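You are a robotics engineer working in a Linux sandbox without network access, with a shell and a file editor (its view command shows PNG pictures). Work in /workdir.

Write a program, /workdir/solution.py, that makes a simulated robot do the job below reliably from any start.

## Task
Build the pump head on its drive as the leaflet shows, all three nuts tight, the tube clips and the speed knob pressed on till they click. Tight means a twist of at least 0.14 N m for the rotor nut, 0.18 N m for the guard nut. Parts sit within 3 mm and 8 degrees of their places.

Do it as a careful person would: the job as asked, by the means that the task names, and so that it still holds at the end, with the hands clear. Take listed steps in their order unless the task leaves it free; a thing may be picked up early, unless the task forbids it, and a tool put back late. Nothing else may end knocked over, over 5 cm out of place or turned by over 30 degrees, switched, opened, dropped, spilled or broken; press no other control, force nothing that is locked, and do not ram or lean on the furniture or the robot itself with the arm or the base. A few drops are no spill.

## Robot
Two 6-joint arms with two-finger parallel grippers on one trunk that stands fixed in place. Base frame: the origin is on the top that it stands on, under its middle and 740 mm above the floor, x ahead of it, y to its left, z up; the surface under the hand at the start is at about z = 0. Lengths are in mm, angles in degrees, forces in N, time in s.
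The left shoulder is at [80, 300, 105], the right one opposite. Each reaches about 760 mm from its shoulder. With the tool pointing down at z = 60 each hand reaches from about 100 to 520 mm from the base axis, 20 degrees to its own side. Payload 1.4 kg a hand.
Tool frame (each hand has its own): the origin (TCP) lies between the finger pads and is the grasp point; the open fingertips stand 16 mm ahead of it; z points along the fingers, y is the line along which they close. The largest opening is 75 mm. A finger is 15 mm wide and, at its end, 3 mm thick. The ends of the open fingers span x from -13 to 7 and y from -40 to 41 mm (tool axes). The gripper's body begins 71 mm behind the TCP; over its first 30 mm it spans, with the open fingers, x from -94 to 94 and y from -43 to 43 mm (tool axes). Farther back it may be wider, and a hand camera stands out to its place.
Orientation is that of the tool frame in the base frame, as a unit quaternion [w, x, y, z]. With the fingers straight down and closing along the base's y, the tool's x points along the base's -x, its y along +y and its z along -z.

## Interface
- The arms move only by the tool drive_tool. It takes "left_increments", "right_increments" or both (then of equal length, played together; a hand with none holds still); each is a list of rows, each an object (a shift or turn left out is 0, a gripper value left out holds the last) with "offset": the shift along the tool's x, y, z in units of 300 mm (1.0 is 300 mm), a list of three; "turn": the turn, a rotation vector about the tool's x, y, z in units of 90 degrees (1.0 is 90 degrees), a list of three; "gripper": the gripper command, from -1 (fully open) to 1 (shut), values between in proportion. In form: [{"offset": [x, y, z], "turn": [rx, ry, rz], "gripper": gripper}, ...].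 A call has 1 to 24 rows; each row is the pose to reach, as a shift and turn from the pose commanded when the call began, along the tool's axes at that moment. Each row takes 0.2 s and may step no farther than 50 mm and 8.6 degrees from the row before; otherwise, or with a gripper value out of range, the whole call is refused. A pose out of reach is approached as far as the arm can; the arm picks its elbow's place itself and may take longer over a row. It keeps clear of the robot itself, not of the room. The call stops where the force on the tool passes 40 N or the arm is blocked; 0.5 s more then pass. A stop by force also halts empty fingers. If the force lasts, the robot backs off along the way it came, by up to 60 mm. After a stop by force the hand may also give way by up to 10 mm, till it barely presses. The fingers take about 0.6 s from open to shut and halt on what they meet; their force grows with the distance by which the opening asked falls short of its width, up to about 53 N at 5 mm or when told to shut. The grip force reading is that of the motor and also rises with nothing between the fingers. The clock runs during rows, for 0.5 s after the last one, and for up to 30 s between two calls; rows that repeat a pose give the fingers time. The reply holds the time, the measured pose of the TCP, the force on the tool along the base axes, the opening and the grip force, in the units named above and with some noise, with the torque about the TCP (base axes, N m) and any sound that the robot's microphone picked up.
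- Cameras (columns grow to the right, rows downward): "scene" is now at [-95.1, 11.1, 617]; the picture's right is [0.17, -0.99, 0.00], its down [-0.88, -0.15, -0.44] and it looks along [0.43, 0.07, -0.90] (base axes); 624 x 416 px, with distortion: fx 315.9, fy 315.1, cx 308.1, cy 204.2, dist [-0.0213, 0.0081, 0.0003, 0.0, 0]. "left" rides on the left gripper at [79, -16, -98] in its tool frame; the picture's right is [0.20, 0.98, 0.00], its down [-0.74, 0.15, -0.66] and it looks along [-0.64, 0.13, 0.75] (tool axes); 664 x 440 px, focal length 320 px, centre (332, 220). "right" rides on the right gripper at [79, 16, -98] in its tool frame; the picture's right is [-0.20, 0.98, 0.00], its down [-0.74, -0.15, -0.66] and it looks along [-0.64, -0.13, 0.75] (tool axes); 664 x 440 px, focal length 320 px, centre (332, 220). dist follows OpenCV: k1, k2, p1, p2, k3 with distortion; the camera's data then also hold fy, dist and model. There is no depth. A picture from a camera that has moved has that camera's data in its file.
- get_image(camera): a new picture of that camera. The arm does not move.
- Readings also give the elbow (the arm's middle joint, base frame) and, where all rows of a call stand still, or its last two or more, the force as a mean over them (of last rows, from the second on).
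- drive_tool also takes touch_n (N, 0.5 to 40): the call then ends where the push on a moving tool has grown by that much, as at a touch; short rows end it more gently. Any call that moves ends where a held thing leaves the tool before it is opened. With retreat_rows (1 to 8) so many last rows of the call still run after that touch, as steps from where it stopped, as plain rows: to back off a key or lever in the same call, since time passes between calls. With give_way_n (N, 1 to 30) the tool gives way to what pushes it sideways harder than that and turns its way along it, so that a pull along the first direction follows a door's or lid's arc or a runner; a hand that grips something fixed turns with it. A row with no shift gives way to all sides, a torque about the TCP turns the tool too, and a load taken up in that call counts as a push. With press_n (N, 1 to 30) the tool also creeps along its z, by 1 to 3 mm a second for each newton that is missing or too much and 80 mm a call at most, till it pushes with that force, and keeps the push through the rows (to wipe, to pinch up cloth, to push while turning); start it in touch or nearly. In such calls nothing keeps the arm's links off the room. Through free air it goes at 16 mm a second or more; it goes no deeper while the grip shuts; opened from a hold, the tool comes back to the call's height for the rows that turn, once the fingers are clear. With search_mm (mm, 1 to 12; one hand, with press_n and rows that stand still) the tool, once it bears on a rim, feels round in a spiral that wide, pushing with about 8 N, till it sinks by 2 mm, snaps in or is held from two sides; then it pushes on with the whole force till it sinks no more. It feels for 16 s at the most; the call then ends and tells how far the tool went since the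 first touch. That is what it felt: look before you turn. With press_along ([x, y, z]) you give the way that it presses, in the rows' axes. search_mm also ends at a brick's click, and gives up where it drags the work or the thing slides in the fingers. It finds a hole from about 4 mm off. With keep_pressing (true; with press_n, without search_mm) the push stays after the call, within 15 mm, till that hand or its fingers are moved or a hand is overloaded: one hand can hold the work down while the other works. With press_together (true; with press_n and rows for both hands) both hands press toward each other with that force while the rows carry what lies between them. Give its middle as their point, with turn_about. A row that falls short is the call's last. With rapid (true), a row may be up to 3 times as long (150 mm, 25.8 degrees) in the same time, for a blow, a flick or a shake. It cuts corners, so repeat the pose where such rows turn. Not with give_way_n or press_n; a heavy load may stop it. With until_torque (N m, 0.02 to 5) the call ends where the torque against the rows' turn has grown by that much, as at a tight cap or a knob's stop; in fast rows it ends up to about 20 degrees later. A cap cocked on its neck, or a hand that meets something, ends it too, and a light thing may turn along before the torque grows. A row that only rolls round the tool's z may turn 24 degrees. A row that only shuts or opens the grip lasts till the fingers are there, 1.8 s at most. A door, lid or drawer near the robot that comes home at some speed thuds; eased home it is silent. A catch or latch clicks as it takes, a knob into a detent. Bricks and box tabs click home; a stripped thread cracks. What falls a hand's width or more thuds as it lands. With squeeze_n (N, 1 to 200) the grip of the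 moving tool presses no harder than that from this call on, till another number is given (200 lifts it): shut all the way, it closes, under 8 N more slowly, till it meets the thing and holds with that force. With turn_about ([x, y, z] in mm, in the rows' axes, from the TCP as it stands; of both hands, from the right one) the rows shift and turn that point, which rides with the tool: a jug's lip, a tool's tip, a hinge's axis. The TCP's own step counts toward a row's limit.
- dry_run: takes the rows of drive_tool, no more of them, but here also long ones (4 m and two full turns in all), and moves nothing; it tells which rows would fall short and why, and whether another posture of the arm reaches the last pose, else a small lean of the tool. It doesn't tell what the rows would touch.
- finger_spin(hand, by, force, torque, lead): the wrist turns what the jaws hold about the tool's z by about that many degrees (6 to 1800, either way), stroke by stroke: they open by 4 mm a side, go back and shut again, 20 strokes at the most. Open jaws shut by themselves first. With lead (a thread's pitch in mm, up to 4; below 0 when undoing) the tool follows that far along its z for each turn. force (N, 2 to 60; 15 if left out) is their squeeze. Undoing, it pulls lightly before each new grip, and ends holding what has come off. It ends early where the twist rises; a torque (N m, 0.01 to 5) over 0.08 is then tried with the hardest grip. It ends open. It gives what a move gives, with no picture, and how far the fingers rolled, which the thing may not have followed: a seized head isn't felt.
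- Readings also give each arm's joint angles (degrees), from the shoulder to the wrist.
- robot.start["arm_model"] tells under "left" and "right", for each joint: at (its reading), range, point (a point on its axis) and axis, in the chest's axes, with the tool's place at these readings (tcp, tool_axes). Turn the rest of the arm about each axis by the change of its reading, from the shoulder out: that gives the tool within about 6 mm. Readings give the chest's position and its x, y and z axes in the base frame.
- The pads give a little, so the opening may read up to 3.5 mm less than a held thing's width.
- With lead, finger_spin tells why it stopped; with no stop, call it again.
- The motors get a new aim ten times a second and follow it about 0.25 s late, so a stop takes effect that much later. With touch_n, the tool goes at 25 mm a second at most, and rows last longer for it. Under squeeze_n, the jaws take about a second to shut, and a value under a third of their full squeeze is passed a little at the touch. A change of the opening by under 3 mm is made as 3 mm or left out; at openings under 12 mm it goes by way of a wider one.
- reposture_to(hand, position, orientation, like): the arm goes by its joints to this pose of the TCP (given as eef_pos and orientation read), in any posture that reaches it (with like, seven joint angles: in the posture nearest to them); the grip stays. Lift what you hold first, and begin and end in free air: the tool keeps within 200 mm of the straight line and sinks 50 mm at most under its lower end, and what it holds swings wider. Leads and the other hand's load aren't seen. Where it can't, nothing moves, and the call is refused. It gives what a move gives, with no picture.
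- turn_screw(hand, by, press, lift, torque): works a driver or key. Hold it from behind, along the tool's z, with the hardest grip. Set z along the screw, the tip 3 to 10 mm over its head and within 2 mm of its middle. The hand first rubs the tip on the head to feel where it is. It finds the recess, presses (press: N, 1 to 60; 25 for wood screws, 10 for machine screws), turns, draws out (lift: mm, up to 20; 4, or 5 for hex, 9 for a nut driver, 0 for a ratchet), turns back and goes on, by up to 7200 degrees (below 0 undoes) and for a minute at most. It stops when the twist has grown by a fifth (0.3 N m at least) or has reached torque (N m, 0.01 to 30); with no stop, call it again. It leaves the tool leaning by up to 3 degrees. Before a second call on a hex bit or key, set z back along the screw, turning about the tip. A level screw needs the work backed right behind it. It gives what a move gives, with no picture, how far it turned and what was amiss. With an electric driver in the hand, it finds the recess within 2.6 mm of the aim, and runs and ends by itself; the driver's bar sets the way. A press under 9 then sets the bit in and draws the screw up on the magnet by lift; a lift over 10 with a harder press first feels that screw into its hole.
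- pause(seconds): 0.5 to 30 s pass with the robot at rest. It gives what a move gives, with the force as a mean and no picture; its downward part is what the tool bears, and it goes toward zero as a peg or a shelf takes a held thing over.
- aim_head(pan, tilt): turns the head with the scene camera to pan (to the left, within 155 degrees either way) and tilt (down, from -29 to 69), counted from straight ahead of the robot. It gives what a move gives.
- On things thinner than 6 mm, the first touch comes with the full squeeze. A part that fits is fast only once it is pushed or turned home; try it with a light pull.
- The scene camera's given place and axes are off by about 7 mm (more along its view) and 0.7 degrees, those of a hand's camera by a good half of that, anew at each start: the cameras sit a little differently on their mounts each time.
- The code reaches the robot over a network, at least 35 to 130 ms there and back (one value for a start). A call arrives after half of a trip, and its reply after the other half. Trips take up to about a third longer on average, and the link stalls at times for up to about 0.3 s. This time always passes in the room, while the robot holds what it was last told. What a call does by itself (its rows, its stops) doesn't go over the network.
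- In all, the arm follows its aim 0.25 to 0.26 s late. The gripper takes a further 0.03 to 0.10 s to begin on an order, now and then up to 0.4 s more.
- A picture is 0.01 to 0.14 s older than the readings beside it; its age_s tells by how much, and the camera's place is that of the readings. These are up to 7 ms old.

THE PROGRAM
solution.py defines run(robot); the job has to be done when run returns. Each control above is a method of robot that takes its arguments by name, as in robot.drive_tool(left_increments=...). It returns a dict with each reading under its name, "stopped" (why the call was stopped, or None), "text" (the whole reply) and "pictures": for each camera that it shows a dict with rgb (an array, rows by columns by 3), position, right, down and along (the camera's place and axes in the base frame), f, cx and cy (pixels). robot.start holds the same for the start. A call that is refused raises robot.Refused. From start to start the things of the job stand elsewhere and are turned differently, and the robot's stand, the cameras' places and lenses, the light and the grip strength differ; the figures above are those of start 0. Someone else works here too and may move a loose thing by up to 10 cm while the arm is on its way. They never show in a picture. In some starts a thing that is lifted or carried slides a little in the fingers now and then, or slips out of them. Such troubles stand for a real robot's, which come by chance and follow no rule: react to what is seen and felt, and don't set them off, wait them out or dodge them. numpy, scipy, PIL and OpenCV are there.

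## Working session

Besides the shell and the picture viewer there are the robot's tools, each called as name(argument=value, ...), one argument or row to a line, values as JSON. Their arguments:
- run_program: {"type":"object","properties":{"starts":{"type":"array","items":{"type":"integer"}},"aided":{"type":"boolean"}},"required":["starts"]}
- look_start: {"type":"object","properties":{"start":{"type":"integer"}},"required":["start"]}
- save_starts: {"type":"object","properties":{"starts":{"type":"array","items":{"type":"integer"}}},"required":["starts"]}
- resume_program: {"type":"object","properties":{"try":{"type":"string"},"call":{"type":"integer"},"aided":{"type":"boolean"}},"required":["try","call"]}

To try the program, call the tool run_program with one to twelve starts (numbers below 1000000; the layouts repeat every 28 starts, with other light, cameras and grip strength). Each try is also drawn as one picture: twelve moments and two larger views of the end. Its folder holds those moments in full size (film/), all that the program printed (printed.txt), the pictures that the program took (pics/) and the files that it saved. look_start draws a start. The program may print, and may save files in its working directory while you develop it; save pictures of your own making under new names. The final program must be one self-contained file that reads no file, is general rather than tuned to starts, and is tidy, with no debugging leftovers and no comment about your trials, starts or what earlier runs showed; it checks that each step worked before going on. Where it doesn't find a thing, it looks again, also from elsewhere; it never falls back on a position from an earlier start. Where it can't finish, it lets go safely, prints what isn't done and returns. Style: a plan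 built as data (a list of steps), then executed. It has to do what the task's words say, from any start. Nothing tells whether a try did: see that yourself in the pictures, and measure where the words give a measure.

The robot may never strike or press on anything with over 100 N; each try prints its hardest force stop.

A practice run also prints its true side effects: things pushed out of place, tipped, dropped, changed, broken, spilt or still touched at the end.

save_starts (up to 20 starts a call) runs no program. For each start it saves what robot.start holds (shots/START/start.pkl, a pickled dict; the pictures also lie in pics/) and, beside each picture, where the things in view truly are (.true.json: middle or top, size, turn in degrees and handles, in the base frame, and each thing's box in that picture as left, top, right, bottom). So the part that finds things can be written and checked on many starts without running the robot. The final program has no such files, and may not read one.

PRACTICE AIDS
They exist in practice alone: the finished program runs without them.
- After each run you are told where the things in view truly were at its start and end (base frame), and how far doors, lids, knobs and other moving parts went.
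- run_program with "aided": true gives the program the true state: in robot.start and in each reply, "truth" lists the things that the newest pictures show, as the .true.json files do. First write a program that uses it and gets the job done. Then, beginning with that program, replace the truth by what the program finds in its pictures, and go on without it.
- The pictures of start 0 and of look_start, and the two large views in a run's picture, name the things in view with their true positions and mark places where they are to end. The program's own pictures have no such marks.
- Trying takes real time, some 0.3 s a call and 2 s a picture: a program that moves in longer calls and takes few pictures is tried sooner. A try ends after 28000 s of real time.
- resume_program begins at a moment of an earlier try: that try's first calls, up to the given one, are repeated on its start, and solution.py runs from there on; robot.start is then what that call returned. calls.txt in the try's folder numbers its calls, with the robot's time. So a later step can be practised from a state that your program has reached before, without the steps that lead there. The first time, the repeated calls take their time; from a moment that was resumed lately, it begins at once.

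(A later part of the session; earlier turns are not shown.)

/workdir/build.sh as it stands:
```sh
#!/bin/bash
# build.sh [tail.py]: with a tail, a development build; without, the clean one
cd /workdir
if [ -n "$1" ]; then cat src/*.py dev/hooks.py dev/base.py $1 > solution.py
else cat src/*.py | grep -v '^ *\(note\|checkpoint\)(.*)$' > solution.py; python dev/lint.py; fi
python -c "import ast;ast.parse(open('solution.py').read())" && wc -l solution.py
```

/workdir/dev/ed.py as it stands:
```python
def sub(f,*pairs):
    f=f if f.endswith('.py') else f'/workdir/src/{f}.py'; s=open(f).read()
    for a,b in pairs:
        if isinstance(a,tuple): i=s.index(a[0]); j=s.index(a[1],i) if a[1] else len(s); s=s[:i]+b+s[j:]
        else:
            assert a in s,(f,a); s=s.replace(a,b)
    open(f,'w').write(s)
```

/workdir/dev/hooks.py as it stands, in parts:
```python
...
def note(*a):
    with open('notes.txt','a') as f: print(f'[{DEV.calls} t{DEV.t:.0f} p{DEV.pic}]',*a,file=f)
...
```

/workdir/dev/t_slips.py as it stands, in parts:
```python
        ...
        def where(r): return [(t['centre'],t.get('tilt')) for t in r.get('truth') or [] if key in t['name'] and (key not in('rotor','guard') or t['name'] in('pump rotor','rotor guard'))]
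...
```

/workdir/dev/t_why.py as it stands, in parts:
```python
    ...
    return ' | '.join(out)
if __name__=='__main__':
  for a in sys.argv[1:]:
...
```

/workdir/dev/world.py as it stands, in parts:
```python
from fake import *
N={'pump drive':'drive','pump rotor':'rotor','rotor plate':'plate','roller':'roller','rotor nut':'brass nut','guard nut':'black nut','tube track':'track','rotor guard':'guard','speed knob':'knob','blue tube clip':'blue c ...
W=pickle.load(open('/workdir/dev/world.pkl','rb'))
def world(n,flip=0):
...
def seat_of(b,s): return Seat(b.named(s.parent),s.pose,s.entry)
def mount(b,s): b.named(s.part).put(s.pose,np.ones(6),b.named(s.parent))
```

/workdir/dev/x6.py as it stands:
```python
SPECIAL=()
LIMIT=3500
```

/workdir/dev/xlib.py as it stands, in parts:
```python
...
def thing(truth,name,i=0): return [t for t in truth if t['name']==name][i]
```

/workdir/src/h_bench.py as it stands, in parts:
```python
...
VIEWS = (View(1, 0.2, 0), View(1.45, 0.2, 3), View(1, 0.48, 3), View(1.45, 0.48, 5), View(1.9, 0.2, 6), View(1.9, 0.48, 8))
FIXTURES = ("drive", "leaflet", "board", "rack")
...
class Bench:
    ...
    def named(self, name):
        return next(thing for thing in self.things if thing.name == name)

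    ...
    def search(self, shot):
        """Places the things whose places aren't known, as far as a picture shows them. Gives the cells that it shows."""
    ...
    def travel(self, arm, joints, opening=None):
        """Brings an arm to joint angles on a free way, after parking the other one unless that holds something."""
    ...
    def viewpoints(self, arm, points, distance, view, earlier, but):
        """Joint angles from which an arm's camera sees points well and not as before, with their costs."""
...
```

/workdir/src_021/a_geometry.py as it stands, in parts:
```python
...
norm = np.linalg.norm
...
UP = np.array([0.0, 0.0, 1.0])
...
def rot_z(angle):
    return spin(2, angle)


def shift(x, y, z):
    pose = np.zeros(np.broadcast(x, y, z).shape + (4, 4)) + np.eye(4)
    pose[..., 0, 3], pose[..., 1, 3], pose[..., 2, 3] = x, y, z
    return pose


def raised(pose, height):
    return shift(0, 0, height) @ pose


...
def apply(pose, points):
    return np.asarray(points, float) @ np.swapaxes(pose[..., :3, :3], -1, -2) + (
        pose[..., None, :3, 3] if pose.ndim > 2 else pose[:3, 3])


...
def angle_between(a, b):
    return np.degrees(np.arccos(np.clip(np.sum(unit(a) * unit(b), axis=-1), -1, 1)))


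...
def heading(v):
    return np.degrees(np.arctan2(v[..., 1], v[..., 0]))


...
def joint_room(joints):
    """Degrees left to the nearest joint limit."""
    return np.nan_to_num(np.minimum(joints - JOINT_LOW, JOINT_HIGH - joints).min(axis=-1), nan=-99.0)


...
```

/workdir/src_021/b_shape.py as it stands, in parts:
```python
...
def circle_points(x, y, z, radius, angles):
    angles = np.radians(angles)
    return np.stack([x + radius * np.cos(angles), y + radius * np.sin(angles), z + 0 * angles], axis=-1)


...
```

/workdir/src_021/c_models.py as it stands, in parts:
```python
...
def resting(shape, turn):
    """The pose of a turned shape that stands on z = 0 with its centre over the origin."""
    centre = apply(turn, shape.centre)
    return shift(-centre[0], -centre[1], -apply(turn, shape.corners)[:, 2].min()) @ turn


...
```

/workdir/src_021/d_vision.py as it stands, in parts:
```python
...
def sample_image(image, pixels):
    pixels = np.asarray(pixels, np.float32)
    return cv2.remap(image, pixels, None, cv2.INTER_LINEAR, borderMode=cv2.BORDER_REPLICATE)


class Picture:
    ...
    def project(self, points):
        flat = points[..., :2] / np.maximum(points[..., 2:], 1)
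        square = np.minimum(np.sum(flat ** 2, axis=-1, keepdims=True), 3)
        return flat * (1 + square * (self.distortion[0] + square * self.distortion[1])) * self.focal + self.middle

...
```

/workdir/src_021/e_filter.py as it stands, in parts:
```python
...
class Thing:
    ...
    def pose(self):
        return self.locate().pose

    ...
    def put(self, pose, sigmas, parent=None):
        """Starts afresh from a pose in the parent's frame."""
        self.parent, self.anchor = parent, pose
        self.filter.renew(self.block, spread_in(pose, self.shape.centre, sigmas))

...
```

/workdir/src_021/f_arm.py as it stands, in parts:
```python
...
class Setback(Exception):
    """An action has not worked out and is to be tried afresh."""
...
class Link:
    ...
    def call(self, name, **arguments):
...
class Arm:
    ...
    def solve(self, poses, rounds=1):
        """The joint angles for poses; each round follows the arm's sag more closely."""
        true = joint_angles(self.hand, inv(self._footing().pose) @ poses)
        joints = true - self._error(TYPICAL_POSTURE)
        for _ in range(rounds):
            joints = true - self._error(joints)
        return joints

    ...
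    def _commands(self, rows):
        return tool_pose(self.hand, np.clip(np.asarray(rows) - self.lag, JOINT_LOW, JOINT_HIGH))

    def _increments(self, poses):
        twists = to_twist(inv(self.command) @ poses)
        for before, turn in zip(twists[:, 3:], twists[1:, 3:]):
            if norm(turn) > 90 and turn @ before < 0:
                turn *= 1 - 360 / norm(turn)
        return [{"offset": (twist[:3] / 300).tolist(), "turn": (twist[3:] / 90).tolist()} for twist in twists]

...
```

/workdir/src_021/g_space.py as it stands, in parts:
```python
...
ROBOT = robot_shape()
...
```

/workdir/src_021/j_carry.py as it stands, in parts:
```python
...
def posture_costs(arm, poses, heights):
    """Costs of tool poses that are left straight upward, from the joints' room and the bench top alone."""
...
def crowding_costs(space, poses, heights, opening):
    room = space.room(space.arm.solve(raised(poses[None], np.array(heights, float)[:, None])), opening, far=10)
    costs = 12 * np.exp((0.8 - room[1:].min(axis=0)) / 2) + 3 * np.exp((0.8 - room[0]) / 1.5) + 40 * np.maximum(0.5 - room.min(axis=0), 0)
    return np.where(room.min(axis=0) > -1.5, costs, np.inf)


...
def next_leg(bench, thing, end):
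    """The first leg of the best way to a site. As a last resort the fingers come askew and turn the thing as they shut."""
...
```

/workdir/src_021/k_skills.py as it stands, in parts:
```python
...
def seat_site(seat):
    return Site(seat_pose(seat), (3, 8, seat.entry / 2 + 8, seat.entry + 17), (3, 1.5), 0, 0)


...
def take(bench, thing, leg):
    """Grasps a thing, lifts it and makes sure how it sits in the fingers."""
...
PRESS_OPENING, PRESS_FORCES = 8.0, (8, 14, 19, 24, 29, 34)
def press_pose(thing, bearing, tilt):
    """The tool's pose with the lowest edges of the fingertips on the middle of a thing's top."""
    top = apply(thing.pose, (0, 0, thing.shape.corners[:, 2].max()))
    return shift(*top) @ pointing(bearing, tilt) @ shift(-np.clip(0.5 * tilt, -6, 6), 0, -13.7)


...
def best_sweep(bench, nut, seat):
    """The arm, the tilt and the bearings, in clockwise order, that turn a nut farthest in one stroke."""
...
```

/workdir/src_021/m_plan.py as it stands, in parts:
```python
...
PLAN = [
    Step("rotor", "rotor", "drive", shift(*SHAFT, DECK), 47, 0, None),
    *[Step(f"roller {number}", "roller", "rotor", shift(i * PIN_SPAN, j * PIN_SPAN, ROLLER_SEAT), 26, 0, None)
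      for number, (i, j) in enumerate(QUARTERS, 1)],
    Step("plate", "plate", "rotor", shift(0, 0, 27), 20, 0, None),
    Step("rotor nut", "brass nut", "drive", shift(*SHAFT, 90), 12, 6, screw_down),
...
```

```bash
cd /workdir/dev && cat > e44.py <<'E'
from ed import sub
sub('d_vision',('''                middle, ring = (sample_image(self.rgb, self.project(apply(pose, circle_points(0, 0, z, radius, np.arange(0, 360, 30))))[None])
                                for radius in (1.2, 6))
''','''                circles = [apply(pose, circle_points(0, 0, z, radius, np.arange(0, 360, 30))) for radius in (1.2, 6)]
                middle, ring = (sample_image(self.rgb, self.project(circle)[None]) for circle in circles)
'''))
sub('f_arm',('''        increments = self._increments(self._commands(rows))
        objection = re.search(r"\\(row (\\d+): the arm would meet", self.link.call("dry_run", **{f"{self.hand}_increments": increments})["text"])
''','''        reply = self.link.call("dry_run", **{f"{self.hand}_increments": self._increments(self._commands(rows))})
        objection = re.search(r"\\(row (\\d+): the arm would meet", reply["text"])
'''))
sub('k_skills',('''        costs += np.where(joint_room(pushing) > 2, norm(np.nan_to_num(pushing - arm.solve(poses))[:, 3:], axis=1) / 3 + abs(tilt) / 8, np.inf)
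''','''        wrist_give = norm(np.nan_to_num(pushing - arm.solve(poses))[:, 3:], axis=1)
        costs += np.where(joint_room(pushing) > 2, wrist_give / 3 + abs(tilt) / 8, np.inf)
'''),
(('def press_home(','    bench.travel(arm, arm.solve(raised(press_pose'),'''def best_press(bench, thing):
    """The arm, the bearing and the tilt with which a thing is best pressed on."""
    options = []
    across = (-30, -15, 0, 15, 30, 150, 165, 180, 195, 210) if "clip" in thing.name else range(0, 360, 15)
    bearings = heading(thing.pose[:3, 1]) + np.array(across)
    for arm, tilt in itertools.product(bench.arms, (0, -10, 10, 20, 30, 40)):
        poses, space = press_pose(thing, bearings, tilt), bench.space(arm, [thing], alone=True)
        costs = posture_costs(arm, poses, (25,)) + crowding_costs(space, poses, (-3, 5, 25), PRESS_OPENING)
        pushing = arm.pushing(poses, PRESS_FORCES[-1])
        wrist_give = norm(np.nan_to_num(pushing - arm.solve(poses))[:, 3:], axis=1)
        costs += np.where(joint_room(pushing) > 2, wrist_give / 3 + abs(tilt) / 8, np.inf)
        options.append((costs.min(), arm, bearings[costs.argmin()], tilt))
    cost, arm, bearing, tilt = min(options, key=lambda option: option[0])
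    note("press with", arm.hand, round(bearing), tilt, round(cost, 1))
    if not np.isfinite(cost):
        raise Setback(f"the hands have no room to press the {thing.name}")
    return arm, bearing, tilt


def press_home(bench, thing, seat):
    """Pushes on a thing's top with the fingertips, harder and harder, till it clicks."""
    arm, bearing, tilt = best_press(bench, thing)
'''))
sub('g_space',('self.other_balls) - 25]','self.other_balls) - 36]'))
E
python e44.py && cat > t_synth.py <<'E'
# shuffled layouts through the planner: t_synth.py first last
from world import *
import lib; lib.note=lambda *a:None
ALL=[(t,n) for n in range(28) if n!=7 for t in W[n]['T'] if t['name'] in N and t['name'] not in('pump drive','rotor guard')]
def footprint(th): return cv2.convexHull(np.float32(apply(th.pose,th.shape.corners)[:,:2]))
def overlap(a,b,m):
    c=a.mean(0); return cv2.intersectConvexConvex(np.float32(a+(a-c)/norm(a-c,axis=-1,keepdims=True)*m),b)[0]>0
def synth(seed):
    rng=np.random.default_rng(seed); n=int(rng.choice([i for i in range(28) if i!=7])); b=world(n)
    keep=[t for t in b.things if t.name in FIXTURES+('guard',)]
    b.drive.put(shift(*rng.normal(size=2)*(6,15),0)@b.drive.pose@rot_z(rng.normal()*6+180*(rng.random()<.15)),np.ones(6))
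    prints=[footprint(t) for t in keep if t.known and t.name!='board']+[cv2.convexHull(np.float32(h[:,:2])) for h in ROBOT.hulls]
    board=footprint(b.board) if b.board.known else None
    for th in b.things:
        if th in keep: continue
        while True:
            t,_=ALL[rng.integers(len(ALL))]
            if (t['size'][0]<45)!=th.small or (th.name=='track')!=(t['name']=='tube track'): continue
            r=th.kind.rests; 
            rest=r[0] if len(r)==1 else r[rng.choice(2)] if 'clip' in th.name and rng.random()<.9 else r[0] if rng.random()<.8 else r[rng.integers(min(len(r),4))]
            th.put(shift(*(np.array(t['centre'][:2])+rng.normal(size=2)*20),0)@rot_z(rng.uniform(0,360))@resting(th.shape,rest.turn),np.ones(6)); th.seen_close=True
            f=footprint(th)
            if not any(overlap(f,p,10) for p in prints) and not (board is not None and overlap(f,board,8)): break
        prints.append(f)
    return n,b
def trial(seed,verbose=False):
    n,b=synth(seed); out=[]
    for s in PLAN:
        t=b.named(s.part); seat=seat_of(b,s); end=seat_site(seat); P0=t.pose; legs=0; bad=None
        for _ in range(6):
            if not any(b.viewpoints(a,t.outposts,150+1.2*t.shape.radius,v,[],[t]) for v in VIEWS for a in b.arms): bad='noview'; break
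            leg=next_leg(b,t,end)
            if leg is None: bad='nograsp'; break
            legs+=1
            if leg.take.cost>40 or leg.put.cost>40: out.append(f'({s.part} tight {leg.take.cost:.0f}/{leg.put.cost:.0f})')
            if leg.site is end: break
            t.put(leg.site.pose,np.ones(6))
        else: bad='endless'
        if bad: out.append(f'{s.part.upper()} {bad} leg{legs} at {apply(P0,t.shape.centre).round().tolist()} tilt{angle_between(P0[:3,2],UP):.0f}')
        mount(b,s)
        try:
            if s.finish is press_home: best_press(b,t)
            if s.finish is screw_down: 
                w=best_sweep(b,t,seat)
                if len(w.bearings)<6: out.append(f'({s.part} sweep {len(w.bearings)})')
        except Setback as e: out.append(str(e).upper())
    print(seed,'lay',n,'drive',b.drive.pose[:2,3].round().tolist(),round(heading(b.drive.pose[:3,0])),*out,flush=True)
if __name__=='__main__':
    for seed in range(int(sys.argv[1]),int(sys.argv[2])): trial(seed)
E
time python t_synth.py 0 2; cd .. && ./build.sh | tail -6 && ./build.sh dev/x6.py
```

```text
0 lay 23 drive [375.0, -111.0] -92 PLATE nograsp leg0 at [336.0, 505.0, 4.0] tilt0
1 lay 13 drive [360.0, -45.0] 85
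undefined []
unused defs []
unused globals []
unused attrs set()
long [] words []
2710 solution.py
2831 solution.py
real	1m28.221s
user	1m10.164s
sys	0m18.050s
```

```bash
cd /workdir/dev; OMP_NUM_THREADS=1 OPENBLAS_NUM_THREADS=1 nohup nice -n 15 python t_synth.py 2 100 > synth.txt 2>&1 &
sleep 1
```

```text
(no output)
```

run_program(
  starts=[367,369,371,374,375,376,377,378,381,383,384,385],
  aided=true,
)

```text
start 367: the program ran to its end; ended at 1637 s after 1101 calls; force stops 0; side effects: none; picture: runs/023_start367/film.png
truly, at the start (base frame, mm): pump drive middle [360.0, 110.0, 57.0], turned -89.0 degrees; pump rotor middle [426.0, 285.0, 17.0], turned 19.0 degrees; rotor plate middle [383.0, 515.0, 4.0], turned -82.0 degrees; tube track middle [231.0, 332.0, 19.0], turned -76.0 degrees; rotor guard middle [229.0, 145.0, 14.0], turned -88.0 degrees; roller middle [159.0, 86.0, 9.0], turned -120.0 degrees; roller middle [427.0, -284.0, 9.0], turned -154.0 degrees; roller middle [227.0, -184.0, 9.0], turned -118.0 degrees; roller middle [253.0, -59.0, 9.0], turned -86.0 degrees; rotor nut middle [470.0, -193.0, 22.0], turned -125.0 degrees; guard nut middle [545.0, -194.0, 8.0], turned 79.0 degrees; guard nut middle [375.0, -49.0, 8.0], turned 140.0 degrees; blue tube clip middle [161.0, -144.0, 8.0], turned 150.0 degrees; red tube clip middle [478.0, -255.0, 8.0], turned -70.0 degrees; speed knob middle [493.0, -45.0, 13.0], turned -4.0 degrees; collection tube middle [385.0, -365.0, 42.0], turned -90.0 degrees
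truly, at the end (base frame, mm): pump drive middle [360.0, 110.0, 57.0], turned -89.0 degrees; pump rotor middle [369.0, 138.0, 72.0], turned 88.0 degrees; rotor plate middle [369.0, 138.0, 86.0], turned 178.0 degrees; tube track middle [378.0, 138.0, 74.0], turned -90.0 degrees; rotor guard middle [369.0, 138.0, 96.0], turned -89.0 degrees; roller middle [351.0, 121.0, 72.0], turned -63.0 degrees; roller middle [353.0, 156.0, 72.0], turned -120.0 degrees; rotor nut middle [370.0, 138.0, 99.0], turned -171.0 degrees; guard nut middle [369.0, 202.0, 108.0], turned 41.0 degrees; guard nut middle [371.0, 74.0, 108.0], turned 81.0 degrees; blue tube clip middle [307.0, 163.0, 72.0], turned 90.0 degrees; red tube clip middle [308.0, 111.0, 72.0], turned 89.0 degrees; speed knob middle [321.0, 25.0, 65.0], turned -48.0 degrees; collection tube middle [309.0, -365.0, 42.0], turned -90.0 degrees; collection tube middle [347.0, -365.0, 42.0], turned -90.0 degrees; manifold lid middle [243.0, -590.0, 15.0], turned -90.0 degrees
rotor: done
roller 1: done
roller 2: done
roller 3: done
roller 4: done
plate: done
rotor nut: done
track: done
blue clip: done
red clip: done
guard: done
guard nut 1: done
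guard nut 2: done
knob: done
The pump head is built.

start 369: the program ran to its end; ended at 1585 s after 1072 calls; force stops 0; side effects: none; picture: runs/023_start369/film.png
truly, at the start (base frame, mm): pump drive middle [365.0, -27.0, 57.0], turned -90.0 degrees; pump rotor middle [247.0, 140.0, 17.0], turned 162.0 degrees; rotor plate middle [291.0, 278.0, 4.0], turned 116.0 degrees; tube track middle [480.0, 313.0, 19.0], turned 118.0 degrees; rotor guard middle [228.0, -53.0, 14.0], turned -88.0 degrees; roller middle [262.0, 78.0, 9.0], turned 164.0 degrees; roller middle [459.0, -174.0, 9.0], turned 55.0 degrees; roller middle [446.0, -394.0, 9.0], turned -60.0 degrees; roller middle [472.0, 55.0, 9.0], turned 94.0 degrees; rotor nut middle [489.0, -267.0, 11.0], turned 63.0 degrees; guard nut middle [398.0, -367.0, 13.0], turned -180.0 degrees; guard nut middle [265.0, -312.0, 8.0], turned 175.0 degrees; blue tube clip middle [136.0, -98.0, 8.0], turned 112.0 degrees; red tube clip middle [361.0, -172.0, 8.0], turned -104.0 degrees; speed knob middle [263.0, -217.0, 10.0], turned 72.0 degrees; peg board middle [385.0, -275.0, 11.0], turned -90.0 degrees
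truly, at the end (base frame, mm): pump drive middle [365.0, -28.0, 57.0], turned -90.0 degrees; pump rotor middle [375.0, 0.0, 72.0], turned -91.0 degrees; rotor plate middle [375.0, -1.0, 86.0], turned 89.0 degrees; tube track middle [383.0, -1.0, 74.0], turned -90.0 degrees; rotor guard middle [376.0, 0.0, 96.0], turned -90.0 degrees; roller middle [357.0, -18.0, 72.0], turned -140.0 degrees; roller middle [358.0, 18.0, 72.0], turned -137.0 degrees; rotor nut middle [375.0, 0.0, 99.0], turned 52.0 degrees; guard nut middle [375.0, -64.0, 108.0], turned -98.0 degrees; guard nut middle [375.0, 64.0, 108.0], turned 128.0 degrees; blue tube clip middle [313.0, 26.0, 72.0], turned 91.0 degrees; red tube clip middle [313.0, -26.0, 72.0], turned 89.0 degrees; speed knob middle [325.0, -112.0, 65.0], turned 28.0 degrees; collection tube middle [309.0, -465.0, 42.0], turned -90.0 degrees; collection tube middle [347.0, -465.0, 42.0], turned -90.0 degrees; collection tube middle [385.0, -465.0, 42.0], turned -90.0 degrees
rotor: done
roller 1: done
roller 2: done
roller 3: done
roller 4: done
plate: done
rotor nut: done
track: the track has slipped out of the fingers
track: done
blue clip: done
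red clip: done
guard: done
guard nut 1: done
guard nut 2: done
knob: done
The pump head is built.

start 371: the program ran to its end; ended at 1598 s after 1063 calls; force stops 0; side effects: ph knob is still touched; picture: runs/023_start371/film.png
truly, at the start (base frame, mm): pump drive middle [358.0, -18.0, 57.0], turned -56.0 degrees; pump rotor middle [79.0, -89.0, 17.0], turned -71.0 degrees; rotor plate middle [115.0, 58.0, 4.0], turned -14.0 degrees; tube track middle [198.0, 208.0, 19.0], turned -117.0 degrees; rotor guard middle [265.0, -133.0, 14.0], turned -46.0 degrees; roller middle [319.0, -257.0, 9.0], turned 154.0 degrees; roller middle [640.0, -138.0, 9.0], turned 50.0 degrees; roller middle [353.0, -303.0, 9.0], turned -19.0 degrees; roller middle [421.0, -206.0, 9.0], turned 155.0 degrees; rotor nut middle [484.0, -138.0, 8.0], turned -128.0 degrees; guard nut middle [376.0, -240.0, 8.0], turned -21.0 degrees; guard nut middle [508.0, -358.0, 8.0], turned 147.0 degrees; blue tube clip middle [683.0, -214.0, 8.0], turned -34.0 degrees; red tube clip middle [431.0, -265.0, 8.0], turned -126.0 degrees; speed knob middle [454.0, -327.0, 10.0], turned 121.0 degrees; peg board middle [537.0, -205.0, 11.0], turned -45.0 degrees
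truly, at the end (base frame, mm): pump drive middle [358.0, -18.0, 57.0], turned -56.0 degrees; pump rotor middle [352.0, 11.0, 72.0], turned 34.0 degrees; rotor plate middle [352.0, 10.0, 86.0], turned 34.0 degrees; tube track middle [359.0, 15.0, 74.0], turned -56.0 degrees; rotor guard middle [351.0, 10.0, 96.0], turned -56.0 degrees; roller middle [328.0, 15.0, 72.0], turned -45.0 degrees; roller middle [347.0, -14.0, 72.0], turned -81.0 degrees; rotor nut middle [351.0, 11.0, 99.0], turned -18.0 degrees; guard nut middle [316.0, 64.0, 108.0], turned -56.0 degrees; guard nut middle [387.0, -42.0, 108.0], turned 45.0 degrees; blue tube clip middle [285.0, -2.0, 72.0], turned 125.0 degrees; red tube clip middle [314.0, -45.0, 72.0], turned 123.0 degrees; speed knob middle [372.0, -117.0, 192.0], turned -60.0 degrees; guard rest middle [265.0, -133.0, 5.0], turned -46.0 degrees; peg board middle [537.0, -205.0, 11.0], turned -45.0 degrees; pump leaflet middle [532.0, 112.0, 133.0], turned -46.0 degrees
rotor: done
roller 1: done
roller 2: done
roller 3: done
roller 4: done
plate: done
rotor nut: done
track: done
blue clip: done
red clip: done
guard: done
guard nut 1: done
guard nut 2: done
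knob: no free way was found for the arm
knob: there is no place to put the knob down
knob: there is no place to put the knob down
knob: there is no place to put the knob down
knob: there is no place to put the knob down
knob: there is no place to put the knob down
knob: there is no place to put the knob down
knob: there is no place to put the knob down
knob: there is no place to put the knob down
knob: there is no place to put the knob down
knob: there is no place to put the knob down
knob: there is no place to put the knob down
withdrawing: there is no place to put the knob down
withdrawing: there is no place to put the knob down
withdrawing: there is no place to put the knob down
Not done: knob

start 374: the program ran to its end; ended at 1462 s after 1004 calls; force stops 0; side effects: none; picture: runs/023_start374/film.png
truly, at the start (base frame, mm): pump drive middle [383.0, 51.0, 57.0], turned -90.0 degrees; pump rotor middle [281.0, 242.0, 17.0], turned 79.0 degrees; rotor plate middle [331.0, 319.0, 4.0], turned -79.0 degrees; tube track middle [603.0, 363.0, 19.0], turned 74.0 degrees; rotor guard middle [217.0, 61.0, 14.0], turned -82.0 degrees; roller middle [350.0, -191.0, 23.0], turned 92.0 degrees; roller middle [485.0, -270.0, 9.0], turned 138.0 degrees; roller middle [175.0, -116.0, 9.0], turned 163.0 degrees; roller middle [349.0, -88.0, 10.0], turned 0.0 degrees; rotor nut middle [164.0, 98.0, 8.0], turned 44.0 degrees; guard nut middle [264.0, -80.0, 8.0], turned 68.0 degrees; guard nut middle [325.0, -304.0, 8.0], turned -92.0 degrees; blue tube clip middle [245.0, -142.0, 8.0], turned 100.0 degrees; red tube clip middle [198.0, -202.0, 8.0], turned -136.0 degrees; speed knob middle [408.0, -117.0, 24.0], turned 111.0 degrees; collection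 tube middle [385.0, -365.0, 42.0], turned -90.0 degrees
truly, at the end (base frame, mm): pump drive middle [383.0, 51.0, 57.0], turned -90.0 degrees; pump rotor middle [393.0, 78.0, 72.0], turned 88.0 degrees; rotor plate middle [393.0, 78.0, 86.0], turned -92.0 degrees; tube track middle [402.0, 78.0, 74.0], turned -90.0 degrees; rotor guard middle [393.0, 78.0, 96.0], turned -90.0 degrees; roller middle [375.0, 61.0, 72.0], turned 85.0 degrees; roller middle [376.0, 96.0, 72.0], turned 141.0 degrees; rotor nut middle [393.0, 78.0, 99.0], turned -159.0 degrees; guard nut middle [393.0, 142.0, 108.0], turned -3.0 degrees; guard nut middle [393.0, 14.0, 108.0], turned -156.0 degrees; blue tube clip middle [331.0, 104.0, 72.0], turned 89.0 degrees; red tube clip middle [331.0, 52.0, 72.0], turned 89.0 degrees; speed knob middle [343.0, -34.0, 65.0], turned 96.0 degrees; collection tube middle [309.0, -365.0, 42.0], turned -90.0 degrees; collection tube middle [347.0, -365.0, 42.0], turned -90.0 degrees; manifold lid middle [243.0, -590.0, 15.0], turned -90.0 degrees
rotor: done
roller 1: done
roller 2: done
roller 3: done
roller 4: done
plate: done
rotor nut: done
track: the track has slipped out of the fingers
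track: done
blue clip: done
red clip: done
guard: done
guard nut 1: done
guard nut 2: done
knob: done
The pump head is built.

start 375: the program ran to its end; ended at 1612 s after 1077 calls; force stops 0; side effects: none; picture: runs/023_start375/film.png
truly, at the start (base frame, mm): pump drive middle [408.0, 74.0, 57.0], turned -86.0 degrees; pump rotor middle [212.0, 221.0, 17.0], turned -18.0 degrees; rotor plate middle [392.0, 264.0, 4.0], turned 168.0 degrees; tube track middle [370.0, 410.0, 19.0], turned 104.0 degrees; rotor guard middle [263.0, 79.0, 14.0], turned -90.0 degrees; roller middle [448.0, -185.0, 23.0], turned -43.0 degrees; roller middle [242.0, -285.0, 9.0], turned -101.0 degrees; roller middle [553.0, -177.0, 9.0], turned -13.0 degrees; roller middle [353.0, -234.0, 23.0], turned -97.0 degrees; rotor nut middle [288.0, -63.0, 8.0], turned -109.0 degrees; guard nut middle [466.0, -232.0, 13.0], turned 110.0 degrees; guard nut middle [337.0, -169.0, 22.0], turned -10.0 degrees; blue tube clip middle [174.0, -110.0, 8.0], turned 147.0 degrees; red tube clip middle [437.0, -78.0, 8.0], turned -80.0 degrees; speed knob middle [319.0, -288.0, 10.0], turned 96.0 degrees; collection tube middle [385.0, -365.0, 42.0], turned -90.0 degrees
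truly, at the end (base frame, mm): pump drive middle [408.0, 75.0, 57.0], turned -86.0 degrees; pump rotor middle [416.0, 103.0, 72.0], turned 92.0 degrees; rotor plate middle [415.0, 102.0, 86.0], turned 92.0 degrees; tube track middle [424.0, 103.0, 74.0], turned -86.0 degrees; rotor guard middle [416.0, 102.0, 96.0], turned -86.0 degrees; roller middle [397.0, 119.0, 72.0], turned -11.0 degrees; roller middle [399.0, 84.0, 72.0], turned -102.0 degrees; roller middle [434.0, 85.0, 72.0], turned -78.0 degrees; rotor nut middle [416.0, 103.0, 99.0], turned 147.0 degrees; guard nut middle [421.0, 39.0, 108.0], turned 138.0 degrees; guard nut middle [411.0, 167.0, 108.0], turned -39.0 degrees; blue tube clip middle [352.0, 124.0, 72.0], turned 94.0 degrees; red tube clip middle [356.0, 72.0, 72.0], turned 94.0 degrees; speed knob middle [375.0, -13.0, 65.0], turned 150.0 degrees; collection tube middle [309.0, -365.0, 42.0], turned -90.0 degrees; collection tube middle [347.0, -365.0, 42.0], turned -90.0 degrees
rotor: done
roller 1: done
roller 2: done
roller 3: done
roller 4: done
plate: done
rotor nut: done
track: the track has moved
track: done
blue clip: done
red clip: done
guard: done
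guard nut 1: done
guard nut 2: the guard nut 2 has slipped out of the fingers
guard nut 2: done
knob: done
The pump head is built.

start 376: the program ran to its end; ended at 1598 s after 1101 calls; force stops 0; side effects: none; picture: runs/023_start376/film.png
truly, at the start (base frame, mm): pump drive middle [363.0, 32.0, 57.0], turned -85.0 degrees; pump rotor middle [175.0, 262.0, 17.0], turned 100.0 degrees; rotor plate middle [94.0, 22.0, 4.0], turned 22.0 degrees; tube track middle [543.0, 302.0, 19.0], turned -100.0 degrees; rotor guard middle [209.0, -9.0, 14.0], turned -80.0 degrees; roller middle [250.0, -393.0, 9.0], turned 30.0 degrees; roller middle [217.0, -152.0, 9.0], turned -49.0 degrees; roller middle [261.0, -167.0, 9.0], turned 4.0 degrees; roller middle [425.0, -367.0, 9.0], turned 26.0 degrees; rotor nut middle [356.0, -359.0, 13.0], turned 3.0 degrees; guard nut middle [237.0, -286.0, 8.0], turned -104.0 degrees; guard nut middle [264.0, -124.0, 8.0], turned -76.0 degrees; blue tube clip middle [351.0, -121.0, 8.0], turned 77.0 degrees; red tube clip middle [101.0, -99.0, 8.0], turned -85.0 degrees; speed knob middle [362.0, -249.0, 24.0], turned 175.0 degrees; peg board middle [385.0, -275.0, 11.0], turned -90.0 degrees
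truly, at the end (base frame, mm): pump drive middle [363.0, 32.0, 57.0], turned -85.0 degrees; pump rotor middle [371.0, 60.0, 72.0], turned -84.0 degrees; rotor plate middle [371.0, 60.0, 86.0], turned -175.0 degrees; tube track middle [380.0, 60.0, 74.0], turned -85.0 degrees; rotor guard middle [371.0, 60.0, 96.0], turned -86.0 degrees; roller middle [356.0, 41.0, 72.0], turned 88.0 degrees; roller middle [352.0, 76.0, 72.0], turned -60.0 degrees; rotor nut middle [371.0, 60.0, 99.0], turned 177.0 degrees; guard nut middle [365.0, 124.0, 108.0], turned -75.0 degrees; guard nut middle [377.0, -3.0, 108.0], turned -118.0 degrees; blue tube clip middle [307.0, 81.0, 72.0], turned 95.0 degrees; red tube clip middle [311.0, 29.0, 72.0], turned 94.0 degrees; speed knob middle [331.0, -56.0, 65.0], turned 60.0 degrees; collection tube middle [309.0, -465.0, 42.0], turned -90.0 degrees; collection tube middle [347.0, -465.0, 42.0], turned -90.0 degrees; collection tube middle [385.0, -465.0, 42.0], turned -90.0 degrees
rotor: done
roller 1: done
roller 2: done
roller 3: done
roller 4: done
plate: done
rotor nut: done
track: done
blue clip: done
red clip: done
guard: done
guard nut 1: done
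guard nut 2: done
knob: done
The pump head is built.

start 377: the program ran to its end; ended at 1578 s after 1049 calls; force stops 0; side effects: none; picture: runs/023_start377/film.png
truly, at the start (base frame, mm): pump drive middle [355.0, -50.0, 57.0], turned 93.0 degrees; pump rotor middle [369.0, 168.0, 17.0], turned -99.0 degrees; rotor plate middle [182.0, 132.0, 4.0], turned -108.0 degrees; tube track middle [515.0, 300.0, 19.0], turned 46.0 degrees; rotor guard middle [232.0, -20.0, 14.0], turned -90.0 degrees; roller middle [190.0, -75.0, 9.0], turned -110.0 degrees; roller middle [181.0, 61.0, 9.0], turned -140.0 degrees; roller middle [400.0, -194.0, 9.0], turned 14.0 degrees; roller middle [197.0, -257.0, 9.0], turned 102.0 degrees; rotor nut middle [184.0, -20.0, 8.0], turned -76.0 degrees; guard nut middle [418.0, -353.0, 12.0], turned 124.0 degrees; guard nut middle [254.0, -228.0, 8.0], turned -96.0 degrees; blue tube clip middle [293.0, -396.0, 8.0], turned 158.0 degrees; red tube clip middle [556.0, -334.0, 8.0], turned -177.0 degrees; speed knob middle [279.0, -316.0, 13.0], turned 114.0 degrees; peg board middle [385.0, -275.0, 11.0], turned -90.0 degrees
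truly, at the end (base frame, mm): pump drive middle [355.0, -50.0, 57.0], turned 93.0 degrees; rotor plate middle [347.0, -78.0, 86.0], turned -177.0 degrees; tube track middle [337.0, -78.0, 74.0], turned 93.0 degrees; rotor guard middle [346.0, -78.0, 96.0], turned -87.0 degrees; roller middle [330.0, -96.0, 72.0], turned 173.0 degrees; rotor nut middle [346.0, -78.0, 99.0], turned 147.0 degrees; guard nut middle [343.0, -14.0, 108.0], turned 144.0 degrees; guard nut middle [350.0, -141.0, 108.0], turned -118.0 degrees; blue tube clip middle [410.0, -100.0, 72.0], turned -88.0 degrees; red tube clip middle [407.0, -49.0, 72.0], turned 92.0 degrees; speed knob middle [391.0, 37.0, 65.0], turned -96.0 degrees; collection tube middle [309.0, -465.0, 42.0], turned -90.0 degrees; collection tube middle [347.0, -465.0, 42.0], turned -90.0 degrees; collection tube middle [385.0, -465.0, 42.0], turned -90.0 degrees; tube holder middle [385.0, -465.0, 17.0], turned -90.0 degrees; yellow connector middle [259.0, 649.0, 7.0], turned -6.0 degrees
rotor: the rotor has moved
rotor: done
roller 1: done
roller 2: done
roller 3: done
roller 4: done
plate: done
rotor nut: done
track: done
blue clip: done
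red clip: done
guard: done
guard nut 1: done
guard nut 2: done
knob: done
The pump head is built.

start 378: the program ran to its end; ended at 1596 s after 1101 calls; force stops 0; side effects: none; picture: runs/023_start378/film.png
truly, at the start (base frame, mm): pump drive middle [365.0, -27.0, 57.0], turned -90.0 degrees; pump rotor middle [243.0, 136.0, 17.0], turned 9.0 degrees; rotor plate middle [369.0, 161.0, 4.0], turned -70.0 degrees; tube track middle [475.0, 342.0, 19.0], turned 126.0 degrees; rotor guard middle [225.0, 1.0, 14.0], turned -94.0 degrees; roller middle [199.0, -253.0, 9.0], turned -157.0 degrees; roller middle [277.0, -48.0, 9.0], turned -153.0 degrees; roller middle [233.0, -202.0, 9.0], turned 174.0 degrees; roller middle [475.0, -152.0, 9.0], turned -112.0 degrees; rotor nut middle [214.0, -332.0, 8.0], turned 98.0 degrees; guard nut middle [204.0, -150.0, 8.0], turned 106.0 degrees; guard nut middle [533.0, -323.0, 8.0], turned 145.0 degrees; blue tube clip middle [416.0, -165.0, 8.0], turned -38.0 degrees; red tube clip middle [478.0, -397.0, 8.0], turned 126.0 degrees; speed knob middle [325.0, -369.0, 10.0], turned -121.0 degrees; peg board middle [385.0, -275.0, 11.0], turned -90.0 degrees
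truly, at the end (base frame, mm): pump drive middle [365.0, -27.0, 57.0], turned -90.0 degrees; pump rotor middle [375.0, 0.0, 72.0], turned -91.0 degrees; rotor plate middle [375.0, 0.0, 86.0], turned -91.0 degrees; tube track middle [383.0, 0.0, 74.0], turned -90.0 degrees; rotor guard middle [375.0, 0.0, 96.0], turned -90.0 degrees; roller middle [358.0, 18.0, 72.0], turned -174.0 degrees; roller middle [357.0, -18.0, 72.0], turned -100.0 degrees; rotor nut middle [375.0, 0.0, 99.0], turned 173.0 degrees; guard nut middle [375.0, 64.0, 108.0], turned 26.0 degrees; guard nut middle [375.0, -64.0, 108.0], turned 118.0 degrees; blue tube clip middle [313.0, 26.0, 72.0], turned 90.0 degrees; red tube clip middle [313.0, -26.0, 72.0], turned 90.0 degrees; speed knob middle [325.0, -112.0, 65.0], turned -62.0 degrees; collection tube middle [309.0, -465.0, 42.0], turned -90.0 degrees; collection tube middle [347.0, -465.0, 42.0], turned -90.0 degrees; collection tube middle [385.0, -465.0, 42.0], turned -90.0 degrees
rotor: done
roller 1: done
roller 2: done
roller 3: done
roller 4: done
plate: done
rotor nut: done
track: done
blue clip: done
red clip: done
guard: done
guard nut 1: done
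guard nut 2: done
knob: done
The pump head is built.

start 381: the program ran to its end; ended at 1988 s after 1303 calls; force stops 0; side effects: none; picture: runs/023_start381/film.png
truly, at the start (base frame, mm): pump drive middle [396.0, 110.0, 57.0], turned -80.0 degrees; pump rotor middle [317.0, 504.0, 17.0], turned -22.0 degrees; rotor plate middle [228.0, 359.0, 4.0], turned 103.0 degrees; tube track middle [527.0, 416.0, 19.0], turned -24.0 degrees; rotor guard middle [210.0, 52.0, 14.0], turned -92.0 degrees; roller middle [288.0, 85.0, 9.0], turned -7.0 degrees; roller middle [214.0, 48.0, 13.0], turned 113.0 degrees; roller middle [276.0, -87.0, 9.0], turned -153.0 degrees; roller middle [473.0, -268.0, 10.0], turned -1.0 degrees; rotor nut middle [347.0, -280.0, 8.0], turned -13.0 degrees; guard nut middle [405.0, -261.0, 8.0], turned 114.0 degrees; guard nut middle [212.0, -224.0, 8.0], turned -40.0 degrees; blue tube clip middle [579.0, -177.0, 8.0], turned 13.0 degrees; red tube clip middle [158.0, -157.0, 8.0], turned -107.0 degrees; speed knob middle [232.0, -161.0, 10.0], turned 104.0 degrees; collection tube middle [385.0, -365.0, 42.0], turned -90.0 degrees
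truly, at the end (base frame, mm): pump drive middle [396.0, 110.0, 57.0], turned -80.0 degrees; pump rotor middle [401.0, 138.0, 72.0], turned 9.0 degrees; rotor plate middle [401.0, 138.0, 86.0], turned 9.0 degrees; tube track middle [410.0, 140.0, 74.0], turned -81.0 degrees; rotor guard middle [401.0, 138.0, 96.0], turned -81.0 degrees; roller middle [381.0, 153.0, 72.0], turned 75.0 degrees; roller middle [387.0, 118.0, 72.0], turned 152.0 degrees; rotor nut middle [401.0, 139.0, 99.0], turned 43.0 degrees; guard nut middle [412.0, 76.0, 108.0], turned -177.0 degrees; guard nut middle [391.0, 202.0, 108.0], turned -84.0 degrees; blue tube clip middle [336.0, 154.0, 72.0], turned 100.0 degrees; red tube clip middle [345.0, 103.0, 72.0], turned 100.0 degrees; speed knob middle [371.0, 20.0, 65.0], turned 129.0 degrees; collection tube middle [309.0, -365.0, 42.0], turned -90.0 degrees; collection tube middle [347.0, -365.0, 42.0], turned -90.0 degrees; manifold lid middle [243.0, -590.0, 15.0], turned -90.0 degrees
rotor: the rotor is nowhere to be seen
rotor: done
roller 1: done
roller 2: done
roller 3: the fingers came down on something near the roller 3
roller 3: done
roller 4: done
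plate: done
rotor nut: done
track: done
blue clip: the fingers have not closed on the blue clip
blue clip: the fingers have not closed on the blue clip
blue clip: the fingers have not closed on the blue clip
blue clip: the fingers have not closed on the blue clip
blue clip: the fingers have not closed on the blue clip
blue clip: the fingers have not closed on the blue clip
blue clip: the fingers have not closed on the blue clip
blue clip: done
red clip: done
guard: done
guard nut 1: done
guard nut 2: done
knob: done
The pump head is built.

start 383: the program ran to its end; ended at 1643 s after 1068 calls; force stops 0; side effects: none; picture: runs/023_start383/film.png
truly, at the start (base frame, mm): pump drive middle [365.0, 73.0, 57.0], turned -90.0 degrees; pump rotor middle [325.0, 241.0, 17.0], turned -119.0 degrees; rotor plate middle [171.0, 228.0, 4.0], turned -63.0 degrees; tube track middle [348.0, 385.0, 19.0], turned -125.0 degrees; rotor guard middle [241.0, 73.0, 14.0], turned -91.0 degrees; roller middle [300.0, -303.0, 9.0], turned 139.0 degrees; roller middle [149.0, 68.0, 9.0], turned -23.0 degrees; roller middle [471.0, 32.0, 9.0], turned -164.0 degrees; roller middle [367.0, -116.0, 23.0], turned -2.0 degrees; rotor nut middle [208.0, -161.0, 8.0], turned -109.0 degrees; guard nut middle [514.0, -230.0, 8.0], turned -47.0 degrees; guard nut middle [252.0, -40.0, 8.0], turned -55.0 degrees; blue tube clip middle [181.0, -41.0, 8.0], turned -8.0 degrees; red tube clip middle [358.0, -288.0, 8.0], turned 3.0 degrees; speed knob middle [295.0, -85.0, 13.0], turned 179.0 degrees; collection tube middle [385.0, -365.0, 42.0], turned -90.0 degrees
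truly, at the end (base frame, mm): pump drive middle [365.0, 73.0, 57.0], turned -90.0 degrees; pump rotor middle [375.0, 100.0, 72.0], turned 180.0 degrees; rotor plate middle [375.0, 99.0, 86.0], turned -90.0 degrees; tube track middle [384.0, 99.0, 74.0], turned -90.0 degrees; rotor guard middle [375.0, 100.0, 96.0], turned -90.0 degrees; roller middle [357.0, 82.0, 72.0], turned -24.0 degrees; roller middle [357.0, 117.0, 72.0], turned 27.0 degrees; rotor nut middle [375.0, 100.0, 99.0], turned -113.0 degrees; guard nut middle [375.0, 36.0, 108.0], turned -129.0 degrees; guard nut middle [375.0, 164.0, 108.0], turned -14.0 degrees; blue tube clip middle [313.0, 126.0, 72.0], turned 90.0 degrees; red tube clip middle [313.0, 74.0, 72.0], turned 89.0 degrees; speed knob middle [325.0, -12.0, 65.0], turned 38.0 degrees; collection tube middle [309.0, -365.0, 42.0], turned -90.0 degrees; collection tube middle [347.0, -365.0, 42.0], turned -90.0 degrees; manifold lid middle [243.0, -590.0, 15.0], turned -90.0 degrees
rotor: done
roller 1: done
roller 2: done
roller 3: done
roller 4: done
plate: done
rotor nut: done
track: done
blue clip: done
red clip: done
guard: done
guard nut 1: done
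guard nut 2: done
knob: done
The pump head is built.

start 384: the program ran to its end; ended at 2164 s after 1341 calls; force stops 0; side effects: none; picture: runs/023_start384/film.png
truly, at the start (base frame, mm): pump drive middle [366.0, -46.0, 57.0], turned -90.0 degrees; pump rotor middle [315.0, 207.0, 17.0], turned -178.0 degrees; rotor plate middle [421.0, 125.0, 4.0], turned -94.0 degrees; tube track middle [378.0, 330.0, 19.0], turned -30.0 degrees; rotor guard middle [221.0, -39.0, 14.0], turned -102.0 degrees; roller middle [258.0, -252.0, 10.0], turned -98.0 degrees; roller middle [256.0, 87.0, 9.0], turned 15.0 degrees; roller middle [541.0, -295.0, 9.0], turned 20.0 degrees; roller middle [231.0, -337.0, 9.0], turned -119.0 degrees; rotor nut middle [173.0, -156.0, 8.0], turned -11.0 degrees; guard nut middle [139.0, -16.0, 8.0], turned -127.0 degrees; guard nut middle [413.0, -389.0, 8.0], turned -174.0 degrees; blue tube clip middle [470.0, -141.0, 8.0], turned 94.0 degrees; red tube clip middle [232.0, -265.0, 8.0], turned 177.0 degrees; speed knob middle [184.0, -232.0, 10.0], turned 97.0 degrees; peg board middle [385.0, -275.0, 11.0], turned -90.0 degrees
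truly, at the end (base frame, mm): pump drive middle [366.0, -46.0, 57.0], turned -90.0 degrees; pump rotor middle [375.0, -18.0, 72.0], turned -92.0 degrees; rotor plate middle [375.0, -18.0, 86.0], turned -2.0 degrees; tube track middle [384.0, -19.0, 74.0], turned -90.0 degrees; rotor guard middle [375.0, -18.0, 96.0], turned -90.0 degrees; roller middle [357.0, -35.0, 72.0], turned 66.0 degrees; roller middle [359.0, 0.0, 72.0], turned 171.0 degrees; rotor nut middle [376.0, -18.0, 99.0], turned -57.0 degrees; guard nut middle [375.0, 46.0, 108.0], turned -103.0 degrees; guard nut middle [376.0, -82.0, 108.0], turned 111.0 degrees; blue tube clip middle [313.0, 8.0, 72.0], turned 91.0 degrees; red tube clip middle [314.0, -44.0, 72.0], turned 89.0 degrees; speed knob middle [326.0, -130.0, 65.0], turned 66.0 degrees; collection tube middle [309.0, -465.0, 42.0], turned -90.0 degrees; collection tube middle [347.0, -465.0, 42.0], turned -90.0 degrees; collection tube middle [385.0, -465.0, 42.0], turned -90.0 degrees
rotor: done
roller 1: done
roller 2: the roller 2 has slipped out of the fingers
roller 2: done
roller 3: done
roller 4: the roller 4 was not found
roller 4: done
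plate: done
rotor nut: done
track: done
blue clip: the fingers have not closed on the blue clip
blue clip: no grasp brings the blue clip to its seat
blue clip: no grasp brings the blue clip to its seat
blue clip: no grasp brings the blue clip to its seat
blue clip: no grasp brings the blue clip to its seat
blue clip: no grasp brings the blue clip to its seat
blue clip: done
red clip: done
guard: done
guard nut 1: done
guard nut 2: done
knob: done
The pump head is built.

start 385: the program ran to its end; ended at 556 s after 353 calls; force stops 0; side effects: ph roller2 is still touched; picture: runs/023_start385/film.png
truly, at the start (base frame, mm): pump drive middle [384.0, 140.0, 57.0], turned 74.0 degrees; pump rotor middle [168.0, 321.0, 17.0], turned 98.0 degrees; tube track middle [483.0, 398.0, 19.0], turned -25.0 degrees; rotor guard middle [236.0, 125.0, 14.0], turned -90.0 degrees; roller middle [362.0, -175.0, 23.0], turned 64.0 degrees; roller middle [288.0, -306.0, 9.0], turned -56.0 degrees; roller middle [465.0, -262.0, 10.0], turned -3.0 degrees; roller middle [335.0, -96.0, 9.0], turned -164.0 degrees; rotor nut middle [245.0, -24.0, 8.0], turned 126.0 degrees; guard nut middle [206.0, -126.0, 8.0], turned -38.0 degrees; guard nut middle [411.0, -276.0, 8.0], turned 18.0 degrees; blue tube clip middle [612.0, -179.0, 8.0], turned -54.0 degrees; red tube clip middle [247.0, -209.0, 8.0], turned -38.0 degrees; speed knob middle [519.0, -245.0, 10.0], turned 134.0 degrees; collection tube middle [385.0, -365.0, 42.0], turned -90.0 degrees; collection tube middle [423.0, -365.0, 42.0], turned -90.0 degrees
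truly, at the end (base frame, mm): pump drive middle [384.0, 140.0, 57.0], turned 74.0 degrees; pump rotor middle [367.0, 116.0, 72.0], turned 74.0 degrees; rotor plate middle [262.0, 451.0, 4.0], turned 12.0 degrees; tube track middle [483.0, 398.0, 19.0], turned -25.0 degrees; rotor guard middle [236.0, 125.0, 14.0], turned -90.0 degrees; roller middle [362.0, -175.0, 23.0], turned 64.0 degrees; roller middle [353.0, 147.0, 215.0], turned 77.0 degrees; roller middle [465.0, -262.0, 10.0], turned -3.0 degrees; roller middle [345.0, 104.0, 72.0], turned 155.0 degrees; rotor nut middle [245.0, -24.0, 8.0], turned 126.0 degrees; guard nut middle [206.0, -126.0, 8.0], turned -38.0 degrees; guard nut middle [411.0, -276.0, 8.0], turned 18.0 degrees; blue tube clip middle [612.0, -179.0, 8.0], turned -54.0 degrees; red tube clip middle [247.0, -209.0, 8.0], turned -38.0 degrees; speed knob middle [519.0, -245.0, 10.0], turned 134.0 degrees; guard rest middle [236.0, 125.0, 5.0], turned -90.0 degrees
rotor: done
roller 1: done
roller 2: no free way was found for the arm
roller 2: no free way was found for the arm
roller 2: no free way was found for the arm
roller 2: no free way was found for the arm
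roller 2: no free way was found for the arm
roller 2: no free way was found for the arm
roller 2: no free way was found for the arm
roller 2: no free way was found for the arm
roller 2: no free way was found for the arm
roller 2: no free way was found for the arm
roller 2: no free way was found for the arm
roller 2: no free way was found for the arm
withdrawing: no free way was found for the arm
withdrawing: no free way was found for the arm
withdrawing: no free way was found for the arm
Not done: roller 2, roller 3, roller 4, plate, rotor nut, track, blue clip, red clip, guard, guard nut 1, guard nut 2, knob
```

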